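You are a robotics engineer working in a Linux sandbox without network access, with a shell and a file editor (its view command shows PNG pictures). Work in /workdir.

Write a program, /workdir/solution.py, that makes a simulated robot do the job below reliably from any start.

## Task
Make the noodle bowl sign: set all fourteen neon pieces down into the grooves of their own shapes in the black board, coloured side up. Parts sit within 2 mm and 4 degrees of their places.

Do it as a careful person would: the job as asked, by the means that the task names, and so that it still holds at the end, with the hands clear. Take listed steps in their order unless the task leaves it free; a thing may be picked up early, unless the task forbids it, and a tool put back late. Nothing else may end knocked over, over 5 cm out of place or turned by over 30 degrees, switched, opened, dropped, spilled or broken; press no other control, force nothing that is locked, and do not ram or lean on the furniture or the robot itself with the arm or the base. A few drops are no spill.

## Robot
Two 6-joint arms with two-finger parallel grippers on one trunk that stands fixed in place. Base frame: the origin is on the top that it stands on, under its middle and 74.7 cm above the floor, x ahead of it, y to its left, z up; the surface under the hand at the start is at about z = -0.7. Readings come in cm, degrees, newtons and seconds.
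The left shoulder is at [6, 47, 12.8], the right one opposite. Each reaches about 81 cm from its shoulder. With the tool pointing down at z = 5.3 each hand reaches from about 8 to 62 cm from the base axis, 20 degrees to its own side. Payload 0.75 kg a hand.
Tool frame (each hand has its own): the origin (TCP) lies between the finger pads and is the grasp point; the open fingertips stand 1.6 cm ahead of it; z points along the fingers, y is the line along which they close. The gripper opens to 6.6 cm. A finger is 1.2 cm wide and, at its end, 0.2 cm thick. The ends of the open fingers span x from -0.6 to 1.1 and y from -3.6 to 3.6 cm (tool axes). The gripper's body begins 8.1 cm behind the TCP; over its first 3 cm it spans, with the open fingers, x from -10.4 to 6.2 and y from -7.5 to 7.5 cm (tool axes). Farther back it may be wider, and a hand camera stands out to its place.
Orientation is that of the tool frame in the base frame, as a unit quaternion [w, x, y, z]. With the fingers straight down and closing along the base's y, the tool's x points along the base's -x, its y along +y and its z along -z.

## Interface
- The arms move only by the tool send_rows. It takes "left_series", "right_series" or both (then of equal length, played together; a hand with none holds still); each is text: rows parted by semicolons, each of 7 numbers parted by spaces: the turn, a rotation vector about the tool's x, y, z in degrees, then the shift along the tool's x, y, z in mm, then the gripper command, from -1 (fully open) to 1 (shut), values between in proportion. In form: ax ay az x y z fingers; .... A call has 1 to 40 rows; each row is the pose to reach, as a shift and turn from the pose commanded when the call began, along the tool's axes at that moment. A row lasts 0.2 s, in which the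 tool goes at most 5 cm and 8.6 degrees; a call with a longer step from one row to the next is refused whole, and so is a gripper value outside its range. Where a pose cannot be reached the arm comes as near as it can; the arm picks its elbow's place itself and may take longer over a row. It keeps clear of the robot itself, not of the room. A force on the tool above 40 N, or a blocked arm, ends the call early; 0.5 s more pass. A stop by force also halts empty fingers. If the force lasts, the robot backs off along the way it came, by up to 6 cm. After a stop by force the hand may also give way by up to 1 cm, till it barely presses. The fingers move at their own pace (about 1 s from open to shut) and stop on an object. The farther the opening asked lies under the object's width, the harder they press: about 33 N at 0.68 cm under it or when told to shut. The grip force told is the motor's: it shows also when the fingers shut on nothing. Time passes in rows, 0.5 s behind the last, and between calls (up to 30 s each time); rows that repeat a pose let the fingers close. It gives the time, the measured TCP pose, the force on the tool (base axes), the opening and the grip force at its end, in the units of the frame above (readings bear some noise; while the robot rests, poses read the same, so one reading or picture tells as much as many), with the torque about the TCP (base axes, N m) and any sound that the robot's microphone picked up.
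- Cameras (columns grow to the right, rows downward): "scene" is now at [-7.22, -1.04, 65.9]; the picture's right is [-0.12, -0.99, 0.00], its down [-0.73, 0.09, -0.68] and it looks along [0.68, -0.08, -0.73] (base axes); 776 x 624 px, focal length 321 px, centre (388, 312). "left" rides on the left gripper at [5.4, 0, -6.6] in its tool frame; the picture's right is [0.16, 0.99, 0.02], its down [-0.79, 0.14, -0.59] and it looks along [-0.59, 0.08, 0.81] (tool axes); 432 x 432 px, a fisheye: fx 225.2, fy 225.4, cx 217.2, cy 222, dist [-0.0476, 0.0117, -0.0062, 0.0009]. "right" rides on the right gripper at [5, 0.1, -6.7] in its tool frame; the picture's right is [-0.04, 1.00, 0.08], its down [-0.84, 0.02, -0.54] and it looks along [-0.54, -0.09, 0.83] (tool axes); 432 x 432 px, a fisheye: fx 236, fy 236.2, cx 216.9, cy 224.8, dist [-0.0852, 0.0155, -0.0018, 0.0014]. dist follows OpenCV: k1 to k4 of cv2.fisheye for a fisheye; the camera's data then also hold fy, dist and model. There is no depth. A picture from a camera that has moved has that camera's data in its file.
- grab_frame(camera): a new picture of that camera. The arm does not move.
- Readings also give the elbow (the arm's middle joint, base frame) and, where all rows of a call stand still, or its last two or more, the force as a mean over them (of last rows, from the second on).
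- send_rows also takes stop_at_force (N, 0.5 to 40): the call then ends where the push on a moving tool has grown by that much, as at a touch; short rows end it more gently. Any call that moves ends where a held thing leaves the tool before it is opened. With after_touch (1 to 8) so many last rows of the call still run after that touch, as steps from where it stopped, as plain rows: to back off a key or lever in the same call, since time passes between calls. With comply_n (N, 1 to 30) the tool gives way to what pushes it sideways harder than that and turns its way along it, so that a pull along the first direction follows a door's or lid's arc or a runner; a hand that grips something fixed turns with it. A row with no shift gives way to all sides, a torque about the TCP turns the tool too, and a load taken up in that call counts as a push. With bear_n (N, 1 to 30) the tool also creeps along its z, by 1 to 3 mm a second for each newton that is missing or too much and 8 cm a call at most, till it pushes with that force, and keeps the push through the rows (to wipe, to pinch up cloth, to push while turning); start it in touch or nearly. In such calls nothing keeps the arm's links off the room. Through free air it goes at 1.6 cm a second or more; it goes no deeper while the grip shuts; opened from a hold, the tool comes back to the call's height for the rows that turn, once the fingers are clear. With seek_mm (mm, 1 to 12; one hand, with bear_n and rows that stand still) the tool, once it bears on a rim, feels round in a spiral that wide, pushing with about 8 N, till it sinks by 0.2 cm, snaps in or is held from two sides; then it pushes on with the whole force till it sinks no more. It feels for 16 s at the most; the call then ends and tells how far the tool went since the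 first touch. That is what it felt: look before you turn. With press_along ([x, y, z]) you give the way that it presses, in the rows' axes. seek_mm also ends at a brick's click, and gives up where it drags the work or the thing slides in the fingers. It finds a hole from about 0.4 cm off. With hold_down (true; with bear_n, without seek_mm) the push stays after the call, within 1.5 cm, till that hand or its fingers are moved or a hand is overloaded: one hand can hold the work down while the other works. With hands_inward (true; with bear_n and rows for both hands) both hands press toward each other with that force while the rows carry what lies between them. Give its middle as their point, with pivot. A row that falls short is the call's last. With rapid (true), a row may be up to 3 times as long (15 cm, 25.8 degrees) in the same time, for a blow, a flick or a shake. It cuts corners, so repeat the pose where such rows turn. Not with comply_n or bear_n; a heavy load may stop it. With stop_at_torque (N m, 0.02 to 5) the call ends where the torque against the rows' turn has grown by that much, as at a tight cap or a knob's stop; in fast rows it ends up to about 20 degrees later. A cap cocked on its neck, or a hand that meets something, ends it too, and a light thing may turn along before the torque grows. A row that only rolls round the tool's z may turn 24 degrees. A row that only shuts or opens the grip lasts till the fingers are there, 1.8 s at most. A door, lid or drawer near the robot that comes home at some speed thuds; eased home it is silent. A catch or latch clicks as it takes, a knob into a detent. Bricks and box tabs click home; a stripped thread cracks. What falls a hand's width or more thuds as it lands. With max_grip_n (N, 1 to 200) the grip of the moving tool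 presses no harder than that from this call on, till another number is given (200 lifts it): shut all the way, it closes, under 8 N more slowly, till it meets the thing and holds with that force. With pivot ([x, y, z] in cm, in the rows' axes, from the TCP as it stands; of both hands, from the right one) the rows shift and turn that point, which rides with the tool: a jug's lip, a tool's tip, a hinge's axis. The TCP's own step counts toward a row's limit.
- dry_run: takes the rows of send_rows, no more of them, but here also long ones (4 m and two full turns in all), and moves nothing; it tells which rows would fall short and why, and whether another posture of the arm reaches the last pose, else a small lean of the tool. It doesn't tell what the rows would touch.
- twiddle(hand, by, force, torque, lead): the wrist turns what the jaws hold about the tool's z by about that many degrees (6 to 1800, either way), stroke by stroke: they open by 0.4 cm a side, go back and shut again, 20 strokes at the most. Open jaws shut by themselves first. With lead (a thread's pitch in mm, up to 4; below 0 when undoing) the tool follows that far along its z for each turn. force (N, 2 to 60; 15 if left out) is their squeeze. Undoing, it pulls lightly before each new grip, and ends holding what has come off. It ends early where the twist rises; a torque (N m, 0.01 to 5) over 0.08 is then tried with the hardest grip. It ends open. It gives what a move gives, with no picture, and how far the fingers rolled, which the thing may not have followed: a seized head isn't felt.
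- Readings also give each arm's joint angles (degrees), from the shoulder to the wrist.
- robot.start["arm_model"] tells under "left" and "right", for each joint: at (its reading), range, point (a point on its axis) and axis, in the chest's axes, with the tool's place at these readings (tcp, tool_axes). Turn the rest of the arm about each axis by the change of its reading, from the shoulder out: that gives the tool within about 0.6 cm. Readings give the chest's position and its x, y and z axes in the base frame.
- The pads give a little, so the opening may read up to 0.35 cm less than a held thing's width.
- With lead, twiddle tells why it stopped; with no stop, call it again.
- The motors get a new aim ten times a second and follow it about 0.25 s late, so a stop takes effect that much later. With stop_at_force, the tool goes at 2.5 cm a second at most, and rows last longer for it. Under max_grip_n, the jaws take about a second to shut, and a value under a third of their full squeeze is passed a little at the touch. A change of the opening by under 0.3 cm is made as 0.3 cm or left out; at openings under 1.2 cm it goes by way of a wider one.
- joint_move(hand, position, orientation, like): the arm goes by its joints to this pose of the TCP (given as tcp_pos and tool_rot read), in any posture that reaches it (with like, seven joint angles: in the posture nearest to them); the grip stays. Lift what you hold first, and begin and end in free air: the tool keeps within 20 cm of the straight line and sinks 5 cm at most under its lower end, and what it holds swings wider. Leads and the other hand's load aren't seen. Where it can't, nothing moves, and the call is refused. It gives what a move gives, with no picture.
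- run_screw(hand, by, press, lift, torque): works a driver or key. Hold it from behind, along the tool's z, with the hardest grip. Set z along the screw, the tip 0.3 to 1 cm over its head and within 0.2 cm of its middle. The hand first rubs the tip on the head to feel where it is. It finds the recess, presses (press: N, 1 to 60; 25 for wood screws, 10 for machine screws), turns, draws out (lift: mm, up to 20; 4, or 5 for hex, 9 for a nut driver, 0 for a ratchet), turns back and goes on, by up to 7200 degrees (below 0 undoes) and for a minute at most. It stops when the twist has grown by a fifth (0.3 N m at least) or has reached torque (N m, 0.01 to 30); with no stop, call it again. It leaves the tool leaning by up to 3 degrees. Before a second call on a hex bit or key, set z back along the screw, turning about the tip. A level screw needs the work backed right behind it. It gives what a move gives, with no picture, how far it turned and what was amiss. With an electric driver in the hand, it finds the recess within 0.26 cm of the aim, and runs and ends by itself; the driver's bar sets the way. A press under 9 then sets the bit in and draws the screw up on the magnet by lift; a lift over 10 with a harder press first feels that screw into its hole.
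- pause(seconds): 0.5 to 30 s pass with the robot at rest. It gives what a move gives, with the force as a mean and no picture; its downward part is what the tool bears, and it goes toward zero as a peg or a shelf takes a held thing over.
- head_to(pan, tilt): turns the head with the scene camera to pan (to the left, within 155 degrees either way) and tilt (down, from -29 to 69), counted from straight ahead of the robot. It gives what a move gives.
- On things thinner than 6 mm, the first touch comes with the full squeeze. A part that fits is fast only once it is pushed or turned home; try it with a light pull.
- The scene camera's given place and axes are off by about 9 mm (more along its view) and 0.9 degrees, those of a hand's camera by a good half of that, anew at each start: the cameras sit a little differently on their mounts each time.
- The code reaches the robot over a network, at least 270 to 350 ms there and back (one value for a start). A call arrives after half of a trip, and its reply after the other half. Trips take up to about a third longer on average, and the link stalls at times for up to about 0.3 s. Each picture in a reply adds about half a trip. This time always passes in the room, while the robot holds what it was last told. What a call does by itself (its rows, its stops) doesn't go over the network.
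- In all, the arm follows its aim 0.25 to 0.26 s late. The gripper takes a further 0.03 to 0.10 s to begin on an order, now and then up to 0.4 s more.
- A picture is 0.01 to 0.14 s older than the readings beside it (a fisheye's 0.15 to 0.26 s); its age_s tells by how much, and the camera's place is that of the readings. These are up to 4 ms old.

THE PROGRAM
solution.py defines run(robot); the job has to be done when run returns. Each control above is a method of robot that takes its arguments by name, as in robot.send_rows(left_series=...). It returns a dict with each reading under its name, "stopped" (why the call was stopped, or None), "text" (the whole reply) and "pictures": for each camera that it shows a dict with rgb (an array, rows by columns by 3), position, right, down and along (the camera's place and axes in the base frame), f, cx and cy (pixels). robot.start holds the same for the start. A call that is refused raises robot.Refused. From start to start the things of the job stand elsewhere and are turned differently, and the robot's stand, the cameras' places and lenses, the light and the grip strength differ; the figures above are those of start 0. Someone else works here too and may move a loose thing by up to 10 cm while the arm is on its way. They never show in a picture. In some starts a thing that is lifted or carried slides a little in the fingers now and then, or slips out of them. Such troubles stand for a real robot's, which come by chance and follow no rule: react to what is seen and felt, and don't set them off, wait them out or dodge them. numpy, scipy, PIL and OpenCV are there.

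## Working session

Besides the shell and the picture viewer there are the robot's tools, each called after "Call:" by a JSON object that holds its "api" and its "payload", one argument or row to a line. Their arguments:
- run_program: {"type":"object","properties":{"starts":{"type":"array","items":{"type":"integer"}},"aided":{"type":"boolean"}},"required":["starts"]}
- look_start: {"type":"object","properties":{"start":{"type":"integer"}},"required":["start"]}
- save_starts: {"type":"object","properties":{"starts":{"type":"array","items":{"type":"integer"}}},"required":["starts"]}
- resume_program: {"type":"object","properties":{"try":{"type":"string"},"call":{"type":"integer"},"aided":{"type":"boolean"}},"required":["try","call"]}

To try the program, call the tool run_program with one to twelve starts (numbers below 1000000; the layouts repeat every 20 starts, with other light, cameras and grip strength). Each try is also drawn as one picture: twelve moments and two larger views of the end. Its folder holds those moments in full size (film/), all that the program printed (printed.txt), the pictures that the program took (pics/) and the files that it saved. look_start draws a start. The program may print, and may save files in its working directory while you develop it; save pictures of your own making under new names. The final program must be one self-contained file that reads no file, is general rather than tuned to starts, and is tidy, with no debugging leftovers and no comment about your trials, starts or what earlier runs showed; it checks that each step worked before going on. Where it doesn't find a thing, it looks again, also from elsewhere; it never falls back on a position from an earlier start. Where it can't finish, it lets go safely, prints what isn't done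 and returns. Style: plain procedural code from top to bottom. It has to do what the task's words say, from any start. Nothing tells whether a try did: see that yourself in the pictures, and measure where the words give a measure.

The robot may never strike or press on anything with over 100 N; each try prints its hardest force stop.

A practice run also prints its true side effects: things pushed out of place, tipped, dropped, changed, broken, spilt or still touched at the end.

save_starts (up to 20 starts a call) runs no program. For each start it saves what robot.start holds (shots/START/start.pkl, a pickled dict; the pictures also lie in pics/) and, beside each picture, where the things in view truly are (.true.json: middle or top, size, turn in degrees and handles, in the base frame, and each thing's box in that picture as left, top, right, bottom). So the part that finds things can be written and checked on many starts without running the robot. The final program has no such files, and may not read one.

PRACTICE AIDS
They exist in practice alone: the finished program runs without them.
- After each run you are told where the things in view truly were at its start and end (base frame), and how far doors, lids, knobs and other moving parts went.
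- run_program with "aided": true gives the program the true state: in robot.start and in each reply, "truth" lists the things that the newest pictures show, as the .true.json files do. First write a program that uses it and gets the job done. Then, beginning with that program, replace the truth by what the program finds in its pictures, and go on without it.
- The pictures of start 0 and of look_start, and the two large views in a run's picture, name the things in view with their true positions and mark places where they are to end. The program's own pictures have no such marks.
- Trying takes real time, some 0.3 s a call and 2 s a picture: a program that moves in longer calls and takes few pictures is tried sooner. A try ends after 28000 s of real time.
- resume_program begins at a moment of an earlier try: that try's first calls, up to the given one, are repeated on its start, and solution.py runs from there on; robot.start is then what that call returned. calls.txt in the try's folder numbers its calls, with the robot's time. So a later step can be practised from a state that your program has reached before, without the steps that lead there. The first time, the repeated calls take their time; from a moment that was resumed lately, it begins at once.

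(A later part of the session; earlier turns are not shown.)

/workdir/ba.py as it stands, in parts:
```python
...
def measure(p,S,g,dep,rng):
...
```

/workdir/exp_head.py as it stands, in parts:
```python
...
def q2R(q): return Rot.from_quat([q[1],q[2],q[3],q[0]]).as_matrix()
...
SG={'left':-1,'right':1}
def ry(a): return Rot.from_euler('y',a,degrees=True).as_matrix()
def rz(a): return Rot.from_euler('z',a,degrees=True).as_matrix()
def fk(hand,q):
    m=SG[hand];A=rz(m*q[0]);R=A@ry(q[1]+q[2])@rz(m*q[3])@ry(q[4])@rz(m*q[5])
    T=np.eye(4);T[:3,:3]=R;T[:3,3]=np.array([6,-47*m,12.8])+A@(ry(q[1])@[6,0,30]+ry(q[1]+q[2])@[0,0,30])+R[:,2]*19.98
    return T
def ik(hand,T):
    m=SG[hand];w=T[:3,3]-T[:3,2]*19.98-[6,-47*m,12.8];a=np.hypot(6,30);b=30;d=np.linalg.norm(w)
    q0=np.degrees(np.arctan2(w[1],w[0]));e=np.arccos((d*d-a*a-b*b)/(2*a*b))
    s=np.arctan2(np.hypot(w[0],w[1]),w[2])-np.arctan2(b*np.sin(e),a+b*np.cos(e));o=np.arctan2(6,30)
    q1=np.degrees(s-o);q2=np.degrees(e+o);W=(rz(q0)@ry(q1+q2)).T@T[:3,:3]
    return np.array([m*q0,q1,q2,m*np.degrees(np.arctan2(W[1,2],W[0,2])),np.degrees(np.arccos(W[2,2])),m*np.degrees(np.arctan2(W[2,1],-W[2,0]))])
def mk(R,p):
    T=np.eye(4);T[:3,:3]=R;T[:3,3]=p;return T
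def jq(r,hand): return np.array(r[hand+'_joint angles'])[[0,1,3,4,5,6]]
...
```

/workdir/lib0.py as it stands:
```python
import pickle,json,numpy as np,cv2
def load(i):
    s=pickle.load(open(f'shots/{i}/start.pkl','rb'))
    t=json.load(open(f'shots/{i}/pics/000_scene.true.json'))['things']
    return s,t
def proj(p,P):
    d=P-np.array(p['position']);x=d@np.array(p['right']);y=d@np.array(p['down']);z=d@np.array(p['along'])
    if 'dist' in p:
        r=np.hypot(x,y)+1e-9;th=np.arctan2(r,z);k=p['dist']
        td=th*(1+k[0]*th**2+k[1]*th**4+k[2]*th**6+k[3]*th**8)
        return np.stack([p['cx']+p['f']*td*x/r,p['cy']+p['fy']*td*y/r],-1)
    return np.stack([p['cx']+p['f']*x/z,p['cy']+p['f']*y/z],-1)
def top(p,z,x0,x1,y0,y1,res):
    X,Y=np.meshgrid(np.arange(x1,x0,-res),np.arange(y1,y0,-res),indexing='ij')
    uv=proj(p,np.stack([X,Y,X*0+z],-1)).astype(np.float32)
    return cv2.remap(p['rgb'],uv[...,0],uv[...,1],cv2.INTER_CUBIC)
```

View /workdir/v/a.png

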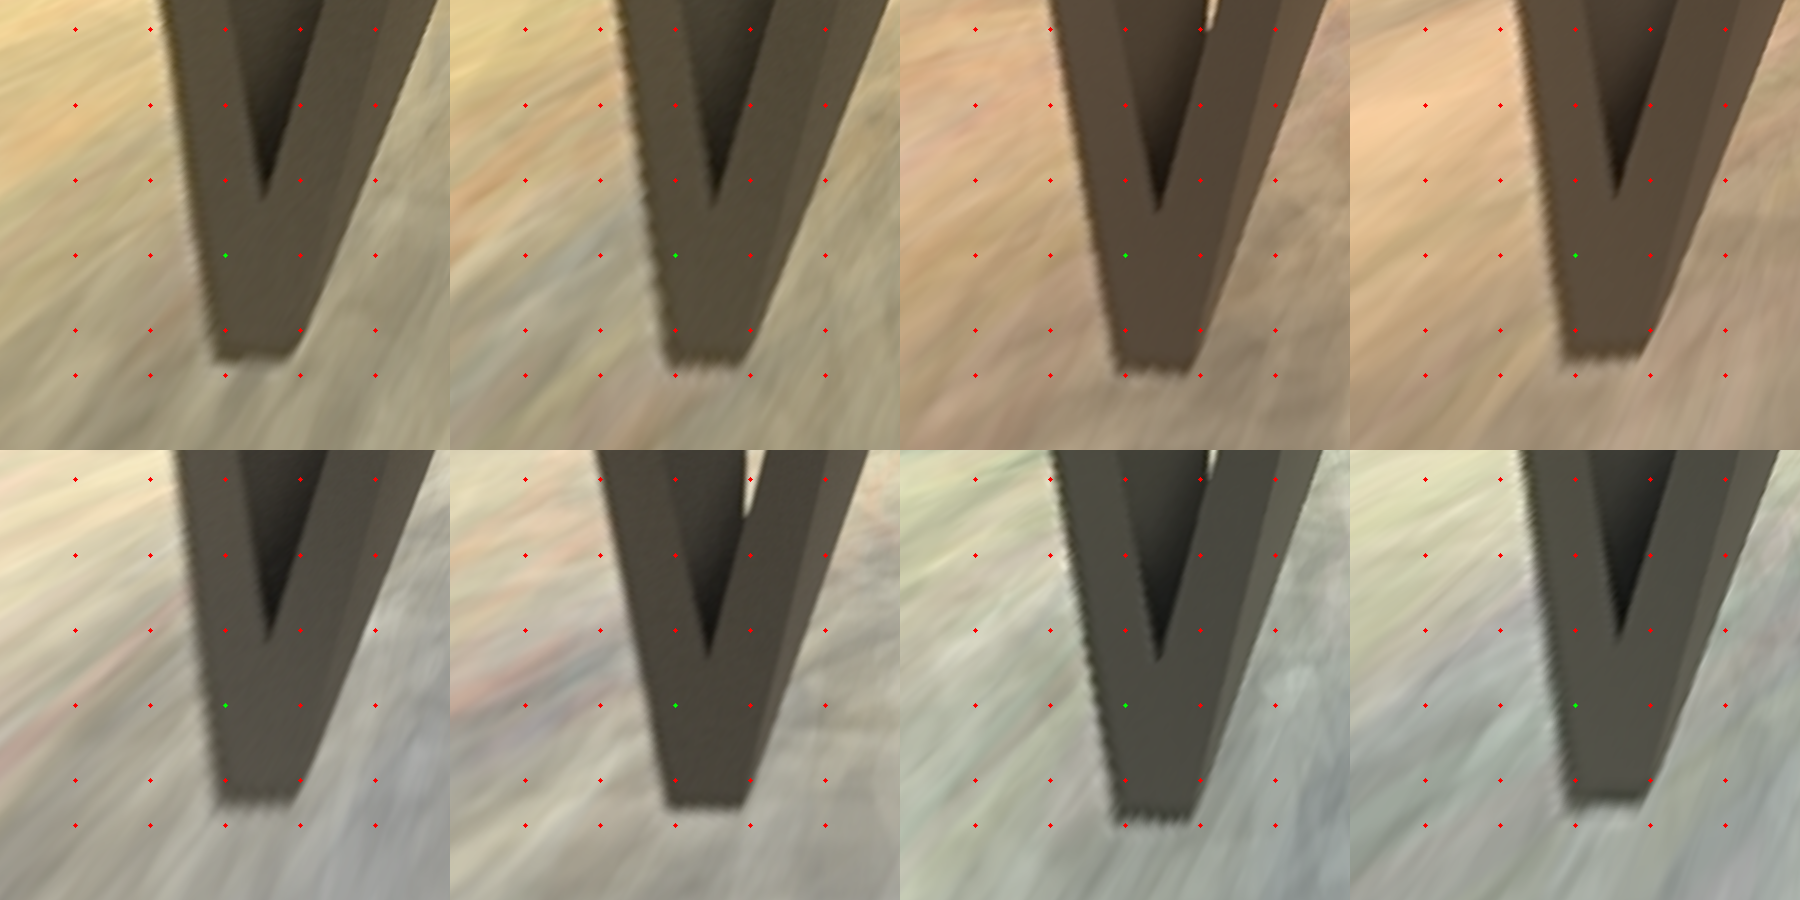

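```bash
cd /workdir && mkdir -p src && cat > src/a_geometry.py <<'E'
"""Set the fourteen neon pieces of the noodle bowl sign into their grooves.

Lengths are in cm and angles in radians. Unless told otherwise, poses are 4x4 matrices in the board's frame:
its origin is the middle of the board's top and z points up. The grooves serve as the pattern on which the
arms and cameras are calibrated, so that every later reading and picture can be given in that frame.
"""
import cv2
import numpy as np
from scipy.spatial import cKDTree
from scipy.spatial.transform import Rotation

DEG = np.pi / 180
inv = np.linalg.inv
norm = np.linalg.norm

# ---------------------------------------------------------------- the sign's design, at scale 1

BOARD_HALF = np.array([19.0, 16.0])
BOARD_THICKNESS = 1.2
GROOVE_DEPTH = 0.6
GROOVE_PLAY = 0.06
HALF_WIDTH = 0.6
HEIGHT = 1.92
TRAY_FLOOR = 0.4
# The coloured part of a piece's cross-section, as (across, up); a pale strip lies below it.
PROFILE = np.array([(0.6, 0.5), (0.6, 1.32), (0.52, 1.62), (0.3, 1.84), (0.0, 1.92),
                    (-0.3, 1.84), (-0.52, 1.62), (-0.6, 1.32), (-0.6, 0.5)])


def oval(a, b, degrees, middle=(0, 0)):
    return [(middle[0] + a * np.cos(d * DEG), middle[1] + b * np.sin(d * DEG)) for d in degrees]


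def bar(length):
    return [[(-length / 2, 0), (length / 2, 0)]]


# kind: (colour, whether a half turn leaves it the same, centre lines)
KINDS = {
    "bowl arc": ("red", False, [oval(9.2, 7.5, np.linspace(184, 356, 9), (0, 5))]),
    "rim bar": ("red", True, bar(20)),
    "foot bar": ("red", True, bar(7.5)),
    "long bar": ("green", True, bar(27)),
    "chopstick": ("yellow", True, bar(12.5)),
    "zigzag": ("blue", False, [[(-4.4, 0.5), (-2.2, -0.5), (0, 0.5), (2.2, -0.5), (4.4, 0.5)]]),
    "steam wave": ("white", True, [[(0, -3.4), (-0.693, -2.267), (-0.693, -1.133),
                                    (0.693, 1.133), (0.693, 2.267), (0, 3.4)]]),
    "letter P": ("pink", False, [[(-1.5, -4.3), (-1.5, 2.9)],
                                 [(-1.5, 2.3)] + oval(1.7, 1.7, (90, 45, 0, -45, -90), (1, 0.6)) + [(-1.5, -1.1)]]),
    "letter H": ("pink", True, [[(-2, -3.6), (-2, 3.6)], [(2, -3.6), (2, 3.6)], [(-2, 0), (2, 0)]]),
    "letter O": ("pink", False, [oval(2.2, 2.9, range(0, 361, 36)), [(1.9, 1.6), (3.4, 2.1), (3.8, 3.6)]]),
    "accent hook": ("orange", False, [[(-1.4, 0.4), (-0.3, 1.0), (0.7, 0.4), (0.6, -0.6), (-0.3, -1.5)]]),
}
# (kind, x, y, turn in degrees) of each groove
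GROOVES = [
    ("bowl arc", -7, -8.1, 0), ("rim bar", -7, -0.6, 0), ("foot bar", -7, -13.8, 0), ("long bar", 8, 0, 90),
    ("chopstick", -1.6, 8.6, 68), ("chopstick", 1.8, 7.8, 63), ("zigzag", -7, -5, 0),
    ("steam wave", -15.5, 7.5, 0), ("steam wave", -11.5, 9.8, 0), ("steam wave", -7.5, 7.5, 0),
    ("letter P", 13.5, 11.5, 0), ("letter H", 13.9, 1.8, 0), ("letter O", 13.7, -11.2, 0),
    ("accent hook", 13.6, -4.8, 0),
]

# ---------------------------------------------------------------- poses


def pose(rotation=None, position=(0, 0, 0)):
    result = np.eye(4)
    if rotation is not None:
        result[:3, :3] = rotation
    result[:3, 3] = position
    return result


def spin(axis, angle):
    """Rotation matrices about the x (0), y (1) or z (2) axis, for one angle or an array of them."""
    angle = np.asarray(angle, float)
    i, j = (axis + 1) % 3, (axis + 2) % 3
    result = np.zeros(angle.shape + (3, 3))
    result[..., axis, axis] = 1
    result[..., i, i] = result[..., j, j] = np.cos(angle)
    result[..., j, i] = np.sin(angle)
    result[..., i, j] = -np.sin(angle)
    return result


def flat(x, y, z, yaw=0.0):
    return pose(spin(2, yaw), (x, y, z))


def yaw_of(where):
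    return np.arctan2(where[1, 0], where[0, 0])


def lean_of(where):
    return np.arccos(np.clip(where[2, 2], -1, 1))


def raised(where, height):
    return flat(0, 0, height) @ where


def from_six(six):
    return pose(Rotation.from_rotvec(six[3:]).as_matrix(), six[:3])


def to_six(where):
    return np.concatenate([where[..., :3, 3], Rotation.from_matrix(where[..., :3, :3]).as_rotvec()], -1)


def apply(where, points):
    return np.asarray(points, float) @ where[:3, :3].T + where[:3, 3]


def unit(vectors):
    return vectors / (norm(vectors, axis=-1, keepdims=True) + 1e-12)


def at_height(points, z):
    points = np.asarray(points, float)
    return np.concatenate([points[..., :2], np.broadcast_to(z, points.shape[:-1])[..., None]], -1)

# ---------------------------------------------------------------- models of the pieces and the board


def mitre(line):
    """A centre line's nodes, its segments' directions, the sideways offset per unit width at each node,
    and whether it is a closed ring."""
    nodes = at_height(line, 0)
    closed = norm(nodes[0] - nodes[-1]) < 1e-6
    along = unit(np.diff(nodes, axis=0))
    left = np.cross([0, 0, 1], along)
    before = np.vstack([left[-1 if closed else 0], left])
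    after = np.vstack([left, left[0 if closed else -1]])
    return nodes, along, (before + after) / (1 + (before * after).sum(1))[:, None], closed


def spread(a, b, step, margin=0.0):
    """Points about a step apart between a and b, keeping a margin from both."""
    length = norm(b - a)
    margin = min(margin, length / 2)
    count = max(1, round((length - 2 * margin) / step))
    return a + np.outer(margin + (np.arange(count) + 0.5) / count * (length - 2 * margin), (b - a) / length)


def split_blocks(rings):
    """Short convex blocks that fill the space between successive cross-sections."""
    blocks = []
    for a, b in zip(rings, rings[1:]):
        cuts = np.linspace(a, b, 2 + int(norm(b[0] - a[0]) / 1.5))
        blocks += [np.vstack(pair) for pair in zip(cuts, cuts[1:])]
    return blocks


def build_shape(kind, scale):
    """Samples of a piece: its edges with the normals of both faces, its blocks, spine and sole."""
    colour, half_turn, lines = KINDS[kind]
    edges, blocks, spine, sole = [], [], [], []
    slope = np.roll(PROFILE, -1, axis=0) - PROFILE
    for line in lines:
        nodes, along, offset, closed = mitre(line)
        rings = at_height(nodes[:, None] + offset[:, None] * PROFILE[None, :, :1], PROFILE[:, 1])
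        faces = unit(at_height(np.cross([0, 0, 1], along)[:, None] * slope[None, :, 1:], -slope[:, 0]))
        first = faces[-1] if closed else np.tile(-along[0], (len(PROFILE), 1))
        bands = [first, *faces, np.tile(along[-1], (len(PROFILE), 1))]
        for k in range(len(PROFILE)):
            for i in range(len(along)):
                for point in spread(rings[i, k], rings[i + 1, k], 0.22, 0.04):
                    edges.append((point * scale, along[i], faces[i, k - 1], faces[i, k]))
            for i in range(len(nodes) - closed):
                a, b = rings[i, k], rings[i, (k + 1) % len(PROFILE)]
                for point in spread(a, b, 0.14, 0.03):
                    edges.append((point * scale, unit(b - a), bands[i][k], bands[i + 1][k]))
        blocks += split_blocks(rings)
        for i in range(len(along)):
            spine += list(spread(nodes[i], nodes[i + 1], 0.25))
            corners = at_height([rings[i, 0], rings[i + 1, 0], rings[i + 1, -1], rings[i, -1]], 0)
            for a, b in zip(corners, np.roll(corners, -1, axis=0)):
                sole += [a, *spread(a, b, 0.3)]
    spine = np.array(spine) * scale
    return {"kind": kind, "colour": colour, "half_turn": half_turn, "straight": len(lines) == 1 and len(lines[0]) == 2,
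            "scale": scale, "edges": np.array(edges), "blocks": np.array(blocks) * scale, "spine": spine,
            "sole": np.array(sole) * scale, "radius": norm(sole, axis=1).max() * scale}


def within(quads, points):
    """Which points lie in any of these anticlockwise quadrilaterals."""
    result = np.zeros(len(points), bool)
    for quad in quads:
        side = np.roll(quad, -1, axis=0) - quad
        to = points[:, None, :2] - quad[:, :2]
        result |= (side[:, 0] * to[..., 1] - side[:, 1] * to[..., 0] >= -1e-9).all(1)
    return result


def build_board(scale):
    """Samples (point, direction) of the grooves' walls and the board's rim, each with its dark side to the right."""
    quads, edges, owners = [], [], []
    for index, (kind, x, y, turn) in enumerate(GROOVES):
        for line in KINDS[kind][2]:
            nodes, along, offset, closed = mitre(apply(flat(x, y, 0, turn * DEG), at_height(line, 0)))
            if not closed:
                nodes[0] -= GROOVE_PLAY * along[0]
                nodes[-1] += GROOVE_PLAY * along[-1]
            left, right = (nodes + side * (HALF_WIDTH + GROOVE_PLAY) * offset for side in (1, -1))
            for i in range(len(along)):
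                quads.append([right[i], right[i + 1], left[i + 1], left[i]])
                for a, b in zip(quads[-1], np.roll(quads[-1], -1, axis=0)):
                    edges += [(point, unit(b - a)) for point in spread(a, b, 0.3, 0.1)]
        owners += [index] * (len(edges) - len(owners))
    corners = at_height(BOARD_HALF * [(-1, 1), (1, 1), (1, -1), (-1, -1)], 0)
    for a, b in zip(corners, np.roll(corners, -1, axis=0)):
        edges += [(point, unit(b - a)) for point in spread(a, b, 0.8, 0.5)]
    owners += [-1] * (len(edges) - len(owners))
    quads, edges = np.array(quads), np.array(edges)
    beyond = edges[:, 0] + 0.05 * np.cross(edges[:, 1], [0, 0, 1])
    real = ~within(quads, beyond + 0.12 * edges[:, 1]) & ~within(quads, beyond - 0.12 * edges[:, 1])
    blocks = [block for quad in quads for block in split_blocks([quad[[0, 3]], quad[[1, 2]]])]
    return {"scale": scale, "quads": quads * scale, "blocks": np.array(blocks) * scale,
            "points": edges[real, 0] * scale, "along": edges[real, 1], "owner": np.array(owners)[real]}


def seat_of(index, scale):
    """The pose of a piece that lies in this groove."""
    _, x, y, turn = GROOVES[index]
    return flat(x * scale, y * scale, -GROOVE_DEPTH * scale, turn * DEG)

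E
cat > src/b_vision.py <<'E'
# ---------------------------------------------------------------- pictures


def make_view(picture):
    """A picture made ready for measuring; "told" is the camera's pose as the robot gives it."""
    axes = np.array([picture["right"], picture["down"], picture["along"]], float).T
    told = pose(Rotation.from_matrix(axes).as_matrix(), picture["position"])
    rgb = cv2.GaussianBlur(np.asarray(picture["rgb"], np.float32), (0, 0), 0.7)
    free = np.zeros(rgb.shape[:2], np.uint8)
    free[3:-3, 3:-3] = 1
    if picture.get("dist") is not None:
        rows, columns = np.indices(free.shape)
        free[np.hypot(columns - picture["cx"], rows - picture["cy"]) > 0.5 * len(free)] = 0
    return {"rgb": rgb, "grey": rgb.mean(2), "free": free, "told": told, "pose": told, "dist": picture.get("dist"),
            "focal": np.array([picture["f"], picture.get("fy", picture["f"])]),
            "centre": np.array([picture["cx"], picture["cy"]])}


def project(view, points):
    """Pixels of points given in the camera's own frame."""
    across, depth = points[..., :2], points[..., 2:]
    if view["dist"] is None:
        return view["centre"] + view["focal"] * across / np.maximum(depth, 1.0)
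    radius = norm(across, axis=-1, keepdims=True) + 1e-9
    angle = np.arctan2(radius, depth)
    square = np.minimum(angle, 1.3) ** 2
    k1, k2, k3, k4 = view["dist"]
    bent = angle * (1 + square * (k1 + square * (k2 + square * (k3 + square * k4))))
    return view["centre"] + view["focal"] * across / radius * bent


def pixels_of(view, points):
    return project(view, apply(inv(view["pose"]), points))


def sample(image, pixels, how=cv2.INTER_LINEAR):
    """The image's values at an array of pixels; zero outside the image."""
    grid = np.asarray(pixels, np.float32)
    if grid.size == 0:
        return np.zeros(grid.shape[:-1] + image.shape[2:], image.dtype)
    values = cv2.remap(image, grid.reshape(len(grid), -1, 2), None, how)
    return values.reshape(grid.shape[:-1] + image.shape[2:])


def is_set(mask, pixels):
    return sample(mask, pixels, cv2.INTER_NEAREST) > 0


def fill_hulls(size, groups):
    mask = np.zeros(size, np.uint8)
    for group in np.round(np.clip(groups, -5000, 5000) * 8).astype(np.int32):
        cv2.fillConvexPoly(mask, cv2.convexHull(group), 1, shift=3)
    return mask


def grow(mask, pixels):
    return cv2.dilate(mask, cv2.getStructuringElement(cv2.MORPH_ELLIPSE, (2 * pixels + 1, 2 * pixels + 1)))


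def silhouette(view, blocks, where):
    return fill_hulls(view["free"].shape, pixels_of(view, apply(where, blocks)))


def without(view, things, margin=3):
    """The same view with these (blocks, pose) pairs blanked out."""
    hidden = np.zeros_like(view["free"])
    for blocks, where in things:
        hidden |= silhouette(view, blocks, where)
    return dict(view, free=view["free"] & (1 - grow(hidden, margin)))


def plan_pixels(view, low, high, z, step):
    """The pixel of each cell of a level grid; x runs along its columns and y along its rows."""
    grid = np.stack(np.meshgrid(np.arange(low[0], high[0], step), np.arange(low[1], high[1], step)), -1)
    return pixels_of(view, at_height(grid, z))

# ---------------------------------------------------------------- fitting outlines to pictures


def project_edges(view, where, points, along, outward):
    """Pixels and outward picture normals of edge samples, and how far they move along those normals
    per cm of the samples' own movement."""
    to_camera = inv(view["pose"]) @ where
    local = apply(to_camera, points)
    pixels = project(view, local)
    slopes = np.stack([project(view, local + 0.01 * axis) - pixels for axis in to_camera[:3, :3].T], -1) / 0.01
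    normals = unit(np.einsum("nij,nj->ni", slopes, along)[:, ::-1] * [1, -1])
    gain = np.einsum("ni,nij->nj", normals, slopes)
    sign = np.sign((gain * outward).sum(1))[:, None]
    return pixels, normals * sign, gain * sign


def cross_cuts(image, pixels, normals, reach):
    """The image along each normal in half-pixel steps, to 2.5 pixels beyond the reach."""
    steps = np.arange(-reach - 2.5, reach + 2.6, 0.5)
    return sample(image, pixels[:, None] + normals[:, None] * steps[:, None], cv2.INTER_CUBIC)


def locate_steps(slope, merit, reach, least):
    """Offset of the most telling peak of the slope in each cut; NaN where none reaches the least merit."""
    steps = np.arange(-reach, reach + 0.1, 0.5)
    before, here, after = slope[:, :-2], slope[:, 1:-1], slope[:, 2:]
    merit = merit[:, 1:-1] * ((here >= before) & (here >= after))
    best = np.arange(len(slope)), (merit * (1 - 0.6 * (steps / reach) ** 2)).argmax(1)
    bend = np.minimum(before[best] - 2 * here[best] + after[best], -1e-6)
    return np.where(merit[best] > least, steps[best[1]] + 0.25 * (before[best] - after[best]) / bend, np.nan)


def fit_pose(start, measure, sigma, reaches, pivot=(0, 0, 0), guess=None):
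    """Move a model from its start pose till its edges lie on those that measure(pose, reach) finds.

    sigma is the expected shift and turn about the pivot, in the model's own axes."""
    about = pose(position=pivot)
    where = start if guess is None else guess
    prior = np.diag(1 / np.square(sigma))
    for reach in reaches:
        points, gain, offsets = measure(where, reach)
        seen = np.isfinite(offsets)
        rows, found = np.hstack([gain, np.cross(points - pivot, gain)])[seen], offsets[seen]
        so_far = to_six(inv(start @ about) @ where @ about)
        step = np.zeros(6)
        for width in np.linspace(0.6, 0.2, 4) * reach:
            weights = 1 / (1 + ((found - rows @ step) / width) ** 2) ** 2 / (0.5 * reach) ** 2
            certainty = (rows.T * weights) @ rows
            step = np.linalg.solve(certainty + prior, rows.T @ (weights * found) - prior @ so_far)
        where = where @ about @ from_six(step) @ inv(about)
    hits = int((abs(found - rows @ step) < 0.8).sum())
    return {"pose": where, "hits": hits, "share": hits / max(len(offsets), 1), "certainty": certainty,
            "doubt": np.sqrt(np.diag(inv(certainty + prior))), "moved": so_far + step}

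# ---------------------------------------------------------------- the board in pictures


def visible_board_edges(board, camera):
    """The borders of the pale groove floors from this camera position: a near wall's top or a far wall's foot."""
    points, along, rim = board["points"], board["along"], board["owner"] < 0
    outward = np.cross(along, [0, 0, 1])
    depth = GROOVE_DEPTH * board["scale"]
    far = ((camera - points) * outward).sum(1) < 0
    shift = (camera - points) * depth / camera[2] * np.where(far, 1, -1)[:, None]
    seen = np.where(rim, ~far, within(board["quads"], points - 0.35 * outward + shift))
    return at_height(points, -depth * far)[seen], along[seen], outward[seen]


def measure_board(view, edges, where, reach):
    points, along, outward = edges
    pixels, normals, gain = project_edges(view, where, points, along, outward)
    usable = is_set(view["free"], pixels) & ((gain * outward).sum(1) > (2 if view["dist"] is None else 4))
    cuts = cross_cuts(view["grey"], pixels[usable], normals[usable], reach)
    drop = cuts[:, 3:-5] - cuts[:, 5:-3]
    return points[usable], gain[usable], locate_steps(drop, drop, reach, 3.5)


def fit_camera(view, board, sigma, reaches):
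    """The fit of the board's edges in a view, with the camera pose that it implies."""
    edges = visible_board_edges(board, view["pose"][:3, 3])
    fit = fit_pose(np.eye(4), lambda where, reach: measure_board(view, edges, where, reach),
                   np.repeat(sigma, 3), reaches, view["pose"][:3, 3])
    fit["camera"] = inv(fit["pose"]) @ view["pose"]
    return fit


def match_board(view, low, high, yaws, scales):
    """Where the groove pattern best matches the view, laid out flat at z = 0: (score, pose, scale), best first."""
    step = 0.4
    pixels = plan_pixels(view, low, high, -0.3, step)
    pale = np.log(sample(view["rgb"].min(2), pixels) + 25)
    ridges = np.minimum(cv2.morphologyEx(pale, cv2.MORPH_TOPHAT, np.ones((7, 7), np.uint8)), 0.5)
    ridges = cv2.GaussianBlur(ridges * is_set(view["free"], pixels), (0, 0), 1.0)
    quads, half, matches = build_board(1.0)["quads"], 66, []
    for scale in scales:
        for yaw in yaws:
            drawn = apply(flat(0, 0, 0, yaw), quads * scale)[..., :2] / step + half
            pattern = fill_hulls((2 * half + 1, 2 * half + 1), drawn).astype(np.float32)
            pattern -= cv2.GaussianBlur(pattern, (0, 0), 4)
            _, score, _, cell = cv2.minMaxLoc(cv2.matchTemplate(ridges, pattern / norm(pattern), cv2.TM_CCORR))
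            matches.append((score, flat(*(low + (np.array(cell) + half) * step), 0, yaw), scale))
    return sorted(matches, key=lambda match: -match[0])


def settle_camera(view, board, camera):
    """The fit of a camera from a rough pose, or None if the board's edges do not bear it out."""
    wide = (5, 4, 3) if view["dist"] is None else (14, 14, 12, 10, 8, 6)
    for reaches in (wide, wide[-2:] + (3, 2, 2)):
        fit = fit_camera(dict(view, pose=camera), board, (3, 8 * DEG), reaches)
        camera = fit["camera"]
    return fit if fit["hits"] > 150 and fit["share"] > 0.6 else None


def find_board(view):
    """The board in a picture of the scene camera: the base frame in the board's frame, and the scale; or None."""
    matches = match_board(view, np.array([-5, -55]), (90, 55), np.arange(0, 360, 4) * DEG, (0.92, 1.0, 1.08))
    for _, where, scale in matches[:4]:
        fit = settle_camera(view, build_board(scale), inv(where) @ view["told"])
        if fit:
            board = view["told"] @ inv(fit["camera"])
            return inv(flat(*board[:3, 3], yaw_of(board))), scale, fit
    return None


def find_hand_camera(view, board):
    """The fit of a hand camera whose pose may be many degrees off, or None."""
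    fit = settle_camera(view, board, view["pose"])
    leans = sorted(((a, b) for a in (0, -5, 5) for b in (0, -5, 5)), key=norm)
    while not fit and leans:
        lean = Rotation.from_rotvec([*leans.pop(0), 0], degrees=True).as_matrix()
        camera = pose(lean @ view["pose"][:3, :3], view["pose"][:3, 3])
        matches = match_board(dict(view, pose=camera), np.array([-33, -33]), (33, 33),
                              np.arange(-10, 11, 2.5) * DEG, [board["scale"]])
        fit = settle_camera(view, board, inv(matches[0][1]) @ camera)
    return fit

E
cat > t_board.py <<'E'
exec(open('src/a_geometry.py').read()+open('src/b_vision.py').read())
from lib0 import load
import time
np.set_printoptions(linewidth=200,suppress=True,precision=2)
for k in KINDS:
    s=build_shape(k,1)['sole'];print(k,np.ptp(s,axis=0)[:2],build_shape(k,1)['spine'].mean(0))
for i in range(40):
    s,t=load(i);t0=time.time()
    v=make_view(s['pictures']['scene']);r=find_board(v)
    if not r: print(i,'none');continue
    B=inv(r[0]);b=t[0];o=''
    for c in('left','right'):
        h=make_view(s['pictures'][c]);h['pose']=r[0]@h['told'];h['free'][200:,:135]=0;h['free'][200:,270:]=0
        f=find_hand_camera(h,build_board(r[1]));o+=' %s'%(f and (f['hits'],round(f['share'],2)),)
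        g=s['pictures'][c]['rgb'].max(2)>28;ys,xs=np.nonzero(cv2.erode(g.astype(np.uint8),np.ones((3,3),np.uint8)));rr=np.hypot(xs-h['centre'][0],ys-h['centre'][1]);o+=' R%.0f/%.0f'%(rr.max(),h['focal'][0])
    print(i,B[:3,3]-[*b['centre'][:2],b['foot_top_z'][1]],round((yaw_of(B)/DEG-b['yaw']+180)%360-180,1),r[1],round(b['size'][0]/38,3),r[2]['hits'],round(r[2]['share'],2),o,'%.1f'%(time.time()-t0))
E
python3 t_board.py
```

```text
bowl arc [19.5   7.77] [-0.   -0.11  0.  ]
rim bar [20.   1.2] [0. 0. 0.]
foot bar [7.5 1.2] [0. 0. 0.]
long bar [27.   1.2] [0. 0. 0.]
chopstick [12.5  1.2] [0. 0. 0.]
zigzag [9.3  2.32] [0. 0. 0.]
steam wave [2.59 7.43] [-0.  0.  0.]
letter P [5.45 7.2 ] [-0.12  0.05  0.  ]
letter H [5.2 7.2] [0. 0. 0.]
letter O [7.2  7.11] [0.51 0.38 0.  ]
accent hook [3.02 3.62] [0.01 0.07 0.  ]
0 [ 3.59 -0.25 -3.02] -0.5 1.08 1.032 1403 1.0  (841, 0.99) R240/225 (977, 0.99) R243/236 0.8
1 [-2.86 -0.25  0.29] -0.0 1.0 1.026 1381 0.98  (987, 0.97) R244/237 (1075, 0.92) R234/234 0.8
2 [ 6.97  1.32 -3.21] 0.4 1.08 0.976 1398 1.0  (842, 0.91) R253/229 (811, 1.0) R236/221 0.9
3 [-1.2  -0.2   1.34] -0.2 1.0 0.997 1368 0.98  (849, 0.95) R245/228 (893, 0.91) R241/216 0.8
4 [ 1.82  1.81 -1.68] 0.8 1.08 1.042 1408 1.0  (922, 1.0) R249/242 (1310, 0.99) R247/236 0.7
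5 [-2.19 -0.39  1.56] 0.1 1.0 1.042 1399 1.0  (777, 0.88) R233/223 (1053, 0.97) R239/229 0.7
6 [ 2.76 -0.19 -2.26] 0.2 1.08 1.055 1406 1.0  (759, 1.0) R235/230 (787, 0.94) R238/211 0.8
7 [ 1.62 -0.1  -0.45] -0.2 1.08 1.039 1398 1.0  (810, 0.97) R249/233 (1064, 0.93) R239/219 0.8
8 [-0.18  1.17  0.93] -0.5 0.92 0.929 1373 0.98  (889, 1.0) R236/227 (976, 1.0) R250/248 0.7
9 [0.23 0.02 0.43] 0.1 1.0 1.0 1402 0.99  (945, 0.84) R237/231 (931, 0.99) R257/235 0.7
10 [-0.31 -0.33  1.9 ] -0.6 0.92 0.953 1401 1.0  (874, 0.94) R249/239 (1150, 0.94) R242/233 0.8
11 [ 1.3  -1.27  0.47] -0.3 1.0 0.995 1372 0.98  (834, 0.9) R241/232 (1025, 0.91) R245/236 0.8
12 [-0.42 -0.73  0.93] -0.4 1.0 0.989 1380 0.99  (664, 0.9) R242/221 (985, 0.98) R251/234 0.8
13 [-0.34 -0.28  0.18] 0.6 0.92 0.934 1366 0.98  (869, 0.89) R237/232 (811, 0.99) R239/238 0.7
14 [ 4.19 -1.11 -4.1 ] 0.2 1.08 0.987 1395 0.99  (725, 0.91) R248/238 (674, 0.95) R251/237 0.8
15 [2.02 1.17 1.16] 2.3 1.0 0.995 1403 1.0  (859, 0.94) R246/235 (1079, 0.95) R234/228 0.8
16 [ 0.2  -0.77 -0.1 ] -0.8 1.08 1.061 1367 0.98  (899, 0.92) R240/232 (1085, 0.96) R252/237 0.7
17 [-0.12 -0.14 -0.64] -1.4 1.08 1.055 1397 1.0  (763, 1.0) R237/230 (1105, 0.98) R235/223 0.7
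18 [-0.66 -1.49  1.  ] -0.4 1.08 1.082 1401 1.0  (430, 0.87) R253/252 (1001, 1.0) R243/232 0.7
19 [ 0.42  0.53 -0.61] -0.3 1.0 0.968 1376 0.98  (936, 0.95) R238/216 (772, 0.81) R238/221 0.7
20 [ 2.6  -1.66 -1.9 ] -1.2 1.08 1.032 1401 1.0  (706, 1.0) R245/230 (1009, 0.95) R240/228 0.8
21 [ 2.29 -0.09 -1.32] 0.4 1.08 1.026 1397 1.0  (733, 1.0) R234/228 (927, 0.89) R243/232 0.7
22 [ 2.06  1.36 -0.41] -0.2 1.0 0.976 1381 0.99  (694, 0.99) R234/230 (874, 0.97) R250/231 0.8
23 [-0.34  0.7  -1.22] -0.7 1.0 0.997 1344 0.96  (711, 0.99) R253/230 (1016, 0.98) R240/218 0.7
24 [ 2.86  1.69 -2.62] 1.6 1.08 1.042 1331 0.95  (909, 0.97) R231/237 (1044, 0.94) R248/233 0.8
25 [ 1.61  1.44 -1.84] 0.7 1.08 1.042 1397 1.0  (332, 0.96) R261/241 (1101, 0.99) R242/230 0.8
26 [ 1.51  0.4  -2.46] -1.0 1.08 1.055 1406 1.0  (632, 0.91) R259/238 (755, 0.96) R252/245 0.8
27 [ 2.66 -1.1  -3.37] -0.4 1.08 1.039 1400 1.0  (761, 0.97) R246/236 (733, 1.0) R248/236 0.9
28 [ 0.34  1.36 -0.58] -1.0 0.92 0.929 1390 0.99  (923, 0.92) R257/243 (1097, 0.95) R252/251 0.8
29 [ 0.86 -0.22 -0.6 ] -0.6 1.0 1.0 1411 1.0  (991, 0.95) R255/244 (771, 0.89) R241/220 0.7
30 [-0.38  0.24  1.94] 0.2 0.92 0.953 1391 0.99  (735, 0.94) R240/222 (1168, 0.99) R235/224 0.8
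31 [ 0.63 -0.84 -0.91] 0.7 1.0 0.995 1126 0.8  (748, 0.75) R260/236 (757, 0.99) R250/239 0.7
32 [ 0.93  0.98 -1.5 ] -0.0 1.0 0.989 1388 1.0  (646, 0.98) R243/236 (931, 0.96) R235/239 0.8
33 [-0.95  1.28  0.97] 0.8 0.92 0.934 1383 0.99  (877, 0.86) R250/244 (1031, 0.98) R245/250 0.7
34 [ 0.69  0.41 -0.45] 0.6 1.0 0.987 1400 0.99  (848, 0.93) R258/242 (859, 0.99) R255/236 0.7
35 [0.29 0.25 0.33] -0.2 1.0 0.995 1404 1.0  (545, 0.92) R258/244 (945, 0.98) R245/228 0.7
36 [ 2.29  1.26 -1.88] 0.6 1.08 1.061 1398 1.0  (760, 0.9) R245/227 (1100, 0.93) R243/236 0.9
37 [ 0.59  0.67 -3.06] -0.4 1.08 1.055 1400 1.0  (749, 1.0) R233/224 (1137, 0.98) R246/244 0.7
38 [ 1.32 -0.99  1.22] -0.6 1.08 1.082 1389 0.99  (764, 1.0) R247/234 (1031, 1.0) R250/246 0.7
39 [-3.49  0.6   2.92] -0.3 0.92 0.968 1389 0.99  (607, 0.92) R244/233 (738, 1.0) R256/241 0.8
```

```bash
cd /workdir && python3 - <<'E'
s=open('src/b_vision.py').read()
a=s.index('def find_board');b=s.index('def find_hand_camera')
s=s[:a]+'''def find_board(view):
    """The scene camera's fit over the board, at scale 1, or None."""
    matches = match_board(view, np.array([-5, -55]), (90, 55), np.arange(0, 360, 4) * DEG, (0.92, 1.0, 1.08))
    for _, where, scale in matches[:4]:
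        camera = inv(where) @ view["told"]
        fit = settle_camera(view, build_board(1.0), pose(camera[:3, :3], camera[:3, 3] / scale))
        if fit:
            return fit
    return None


'''+s[b:]+'''
def groove_colour(view, board):
    """The colour of the grey groove floors, which gives a camera's colour cast."""
    pixels = pixels_of(view, at_height(board["blocks"].mean(1), -0.3))
    return np.median(sample(view["rgb"], pixels[is_set(view["free"], pixels)]), axis=0)

'''
open('src/b_vision.py','w').write(s)
E
cat > t_col.py <<'E'
exec(open('src/a_geometry.py').read()+open('src/b_vision.py').read())
from lib0 import load
import time,pickle
np.set_printoptions(linewidth=200,suppress=True,precision=2)
NM={'neon chopstick bar':'chopstick','neon letter p':'letter P','neon letter h':'letter H','neon letter o':'letter O'}
def truth(t):
    b=t[0];sc=(b['size'][0]+b['size'][1])/70;B=flat(*b['centre'][:2],b['foot_top_z'][1],b['yaw']*DEG);out=[]
    for x in t:
        if x['name'].startswith('neon'):
            k=NM.get(x['name'],x['name'][5:]);so=build_shape(k,sc)['sole'];c=(so.min(0)+so.max(0))/2
            out.append((k,inv(B)@flat(*x['centre'][:2],x['foot_top_z'][0],x['yaw']*DEG)@flat(-c[0],-c[1],0)))
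    return sc,B,out
if __name__=='__main__':
  D={};V=[]
  for i in range(40):
    s,t=load(i);sc,B,P=truth(t);bd=build_board(sc)
    for c in('scene','left','right'):
        v=make_view(s['pictures'][c])
        if c=='scene':
            f=find_board(v);f['camera'][:3,3]*=sc
        else:
            v['pose']=inv(B)@v['told'];v['free'][180:,:150]=0;v['free'][180:,260:]=0;f=find_hand_camera(v,bd)
        v['pose']=f['camera'];w=groove_colour(v,bd);v['white']=w;V.append((i,c,v['pose'],w,sc,P))
        im=cv2.cvtColor(v['rgb']/w,cv2.COLOR_RGB2HSV)
        def add(k,pts):
            px=pixels_of(v,pts);px=px[is_set(v['free'],px)]
            if len(px)>10:
                x=sample(im,px,0);x[:,0]=(x[:,0]+90)%360-90;D.setdefault(k,[]).append(np.median(x,0))
        for k,T in P:
            sh=build_shape(k,sc);add(sh['colour'],apply(T,at_height(sh['spine'],1.5)))
        add('table',at_height(spread(np.array([-15,-17.5]),np.array([15,-17.5]),1)*sc,-1.2))
        tr=t[-1];add(tr['name'],apply(inv(B),np.array(tr['centre'])+np.random.uniform(-9,9,(200,3))*[1,1,0]))
        D.setdefault('w',[]).append(w)
  for k,v in D.items(): print(k,len(v),*np.percentile(v,[1,5,50,95,99],axis=0).T)
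  pickle.dump(V,open('views0.pkl','wb'))
E
python3 t_col.py
```

```text
red 204 [-11.06  -9.38   4.44  12.35  16.71] [0.59 0.64 0.74 0.85 0.92] [0.77 0.92 1.16 1.46 1.61]
blue 70 [212.51 213.52 219.12 224.18 226.18] [0.57 0.59 0.66 0.72 0.75] [0.82 0.89 1.13 1.54 1.69]
white 235 [-75.45 -66.99  42.35 232.69 250.39] [0.01 0.01 0.03 0.1  0.12] [1.04 1.1  1.38 1.71 1.86]
yellow 134 [40.95 42.97 49.37 57.67 63.6 ] [0.46 0.54 0.73 0.88 0.91] [0.99 1.04 1.31 1.65 1.78]
green 77 [123.08 124.2  137.14 143.33 145.08] [0.35 0.48 0.56 0.66 0.66] [0.64 0.7  0.91 1.17 1.23]
pink 222 [-47.36 -43.54 -26.59 -15.53 -14.13] [0.33 0.38 0.48 0.55 0.56] [1.01 1.1  1.31 1.63 1.73]
orange 77 [19.2  20.05 27.47 33.38 35.86] [0.53 0.57 0.73 0.83 0.88] [1.07 1.11 1.37 1.7  1.73]
table 97 [14.92 18.63 38.65 49.68 51.08] [0.22 0.25 0.34 0.44 0.47] [0.78 0.82 1.07 1.39 1.59]
grey parts tray 63 [ 10.4   40.28 218.21 232.81 236.09] [0.02 0.03 0.04 0.06 0.14] [0.56 0.57 0.72 0.88 0.92]
w 120 [123.71 135.11 170.74 221.88 231.78] [117.99 136.43 165.21 213.64 227.91] [107.44 123.1  159.86 207.79 216.09]
brown parts tray 30 [-17.73   7.82  20.33  28.69  29.69] [0.26 0.28 0.35 0.51 0.54] [0.49 0.53 0.58 0.66 0.72]
```

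```bash
cd /workdir && cat > an6.py <<'E'
from exp_head import *
from scipy.optimize import least_squares
np.set_printoptions(linewidth=200,suppress=True,precision=3)
A=[];B=[]
for run in ('runs/003_start0','runs/004_start0','runs/004_start7'):
  L=pickle.load(open(run+'/log.pkl','rb'))
  for hand in ('left','right'):
    prev=None
    for i,(n,kw,tag,d) in enumerate(L):
        if hand+'_series' in kw and n=='send_rows' or kw.get('hand')==hand:
            A.append((hand,jq(d,hand),d[hand+'_tcp_pos']))
            if n=='joint_move': qc=ik(hand,mk(q2R(kw['orientation']),kw['position']));dr=np.sign(qc-prev) if prev is not None else None;big=abs(qc-prev)>2 if prev is not None else None
            elif tag=='pose':
                qc=ik(hand,d['cmd'][hand]);Ts=line(fk(hand,prev),d['cmd'][hand]);e=qc-ik(hand,Ts[-2]);dr=np.sign(e);big=abs(e)>.6
            else: prev=jq(d,hand);continue
            if dr is not None: B.append((qc,jq(d,hand)-qc,dr,big))
            prev=qc
def f(x):
    o=[]
    for hand,q,p in A:
        m=SG[hand];a=rz(m*q[0]);R=fk(hand,q)[:3,:3]
        o.append(np.array([6,-47*m,12.8])+a@(ry(q[1])@[x[0],0,x[1]]+ry(q[1]+q[2])@[0,0,x[2]])+R@[x[4],x[5],x[3]]-p)
    return np.ravel(o)
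r=least_squares(f,[6,30,30,20,0,0]);print(r.x,r.fun.std())
Q,E,D,G=[np.array(x) for x in zip(*B)];Q=np.radians(Q)
for j in range(6):
    F=np.c_[np.sin(Q[:,1]+.197),np.sin(Q[:,1]+Q[:,2]),np.sin(Q[:,1]+Q[:,2]+Q[:,4]),D[:,j],D[:,j]*np.sin(Q[:,1]+.197)][G[:,j]]
    c=np.linalg.lstsq(F,E[G[:,j],j],rcond=None)[0];print(j,c,(F@c-E[G[:,j],j]).std(),len(F))
E
python3 an6.py
```

```text
[ 5.966 29.999 29.99  19.968 -0.009  0.001] 0.025553643402942812
0 [ 0.056 -0.018 -0.072 -0.296  0.197] 0.14459414098114576 96
1 [ 0.789  0.745  0.224 -0.489 -0.417] 0.21778632198408832 104
2 [ 0.449  0.266  0.039 -0.415 -0.055] 0.3873647849273333 118
3 [-0.108  0.088  0.011 -0.065 -0.21 ] 0.16643502307381736 76
4 [-0.135  0.061  0.413 -0.026 -0.152] 0.24247152525240367 106
5 [ 0.171 -0.174  0.054 -0.44   0.053] 0.16223332294484824 130
```

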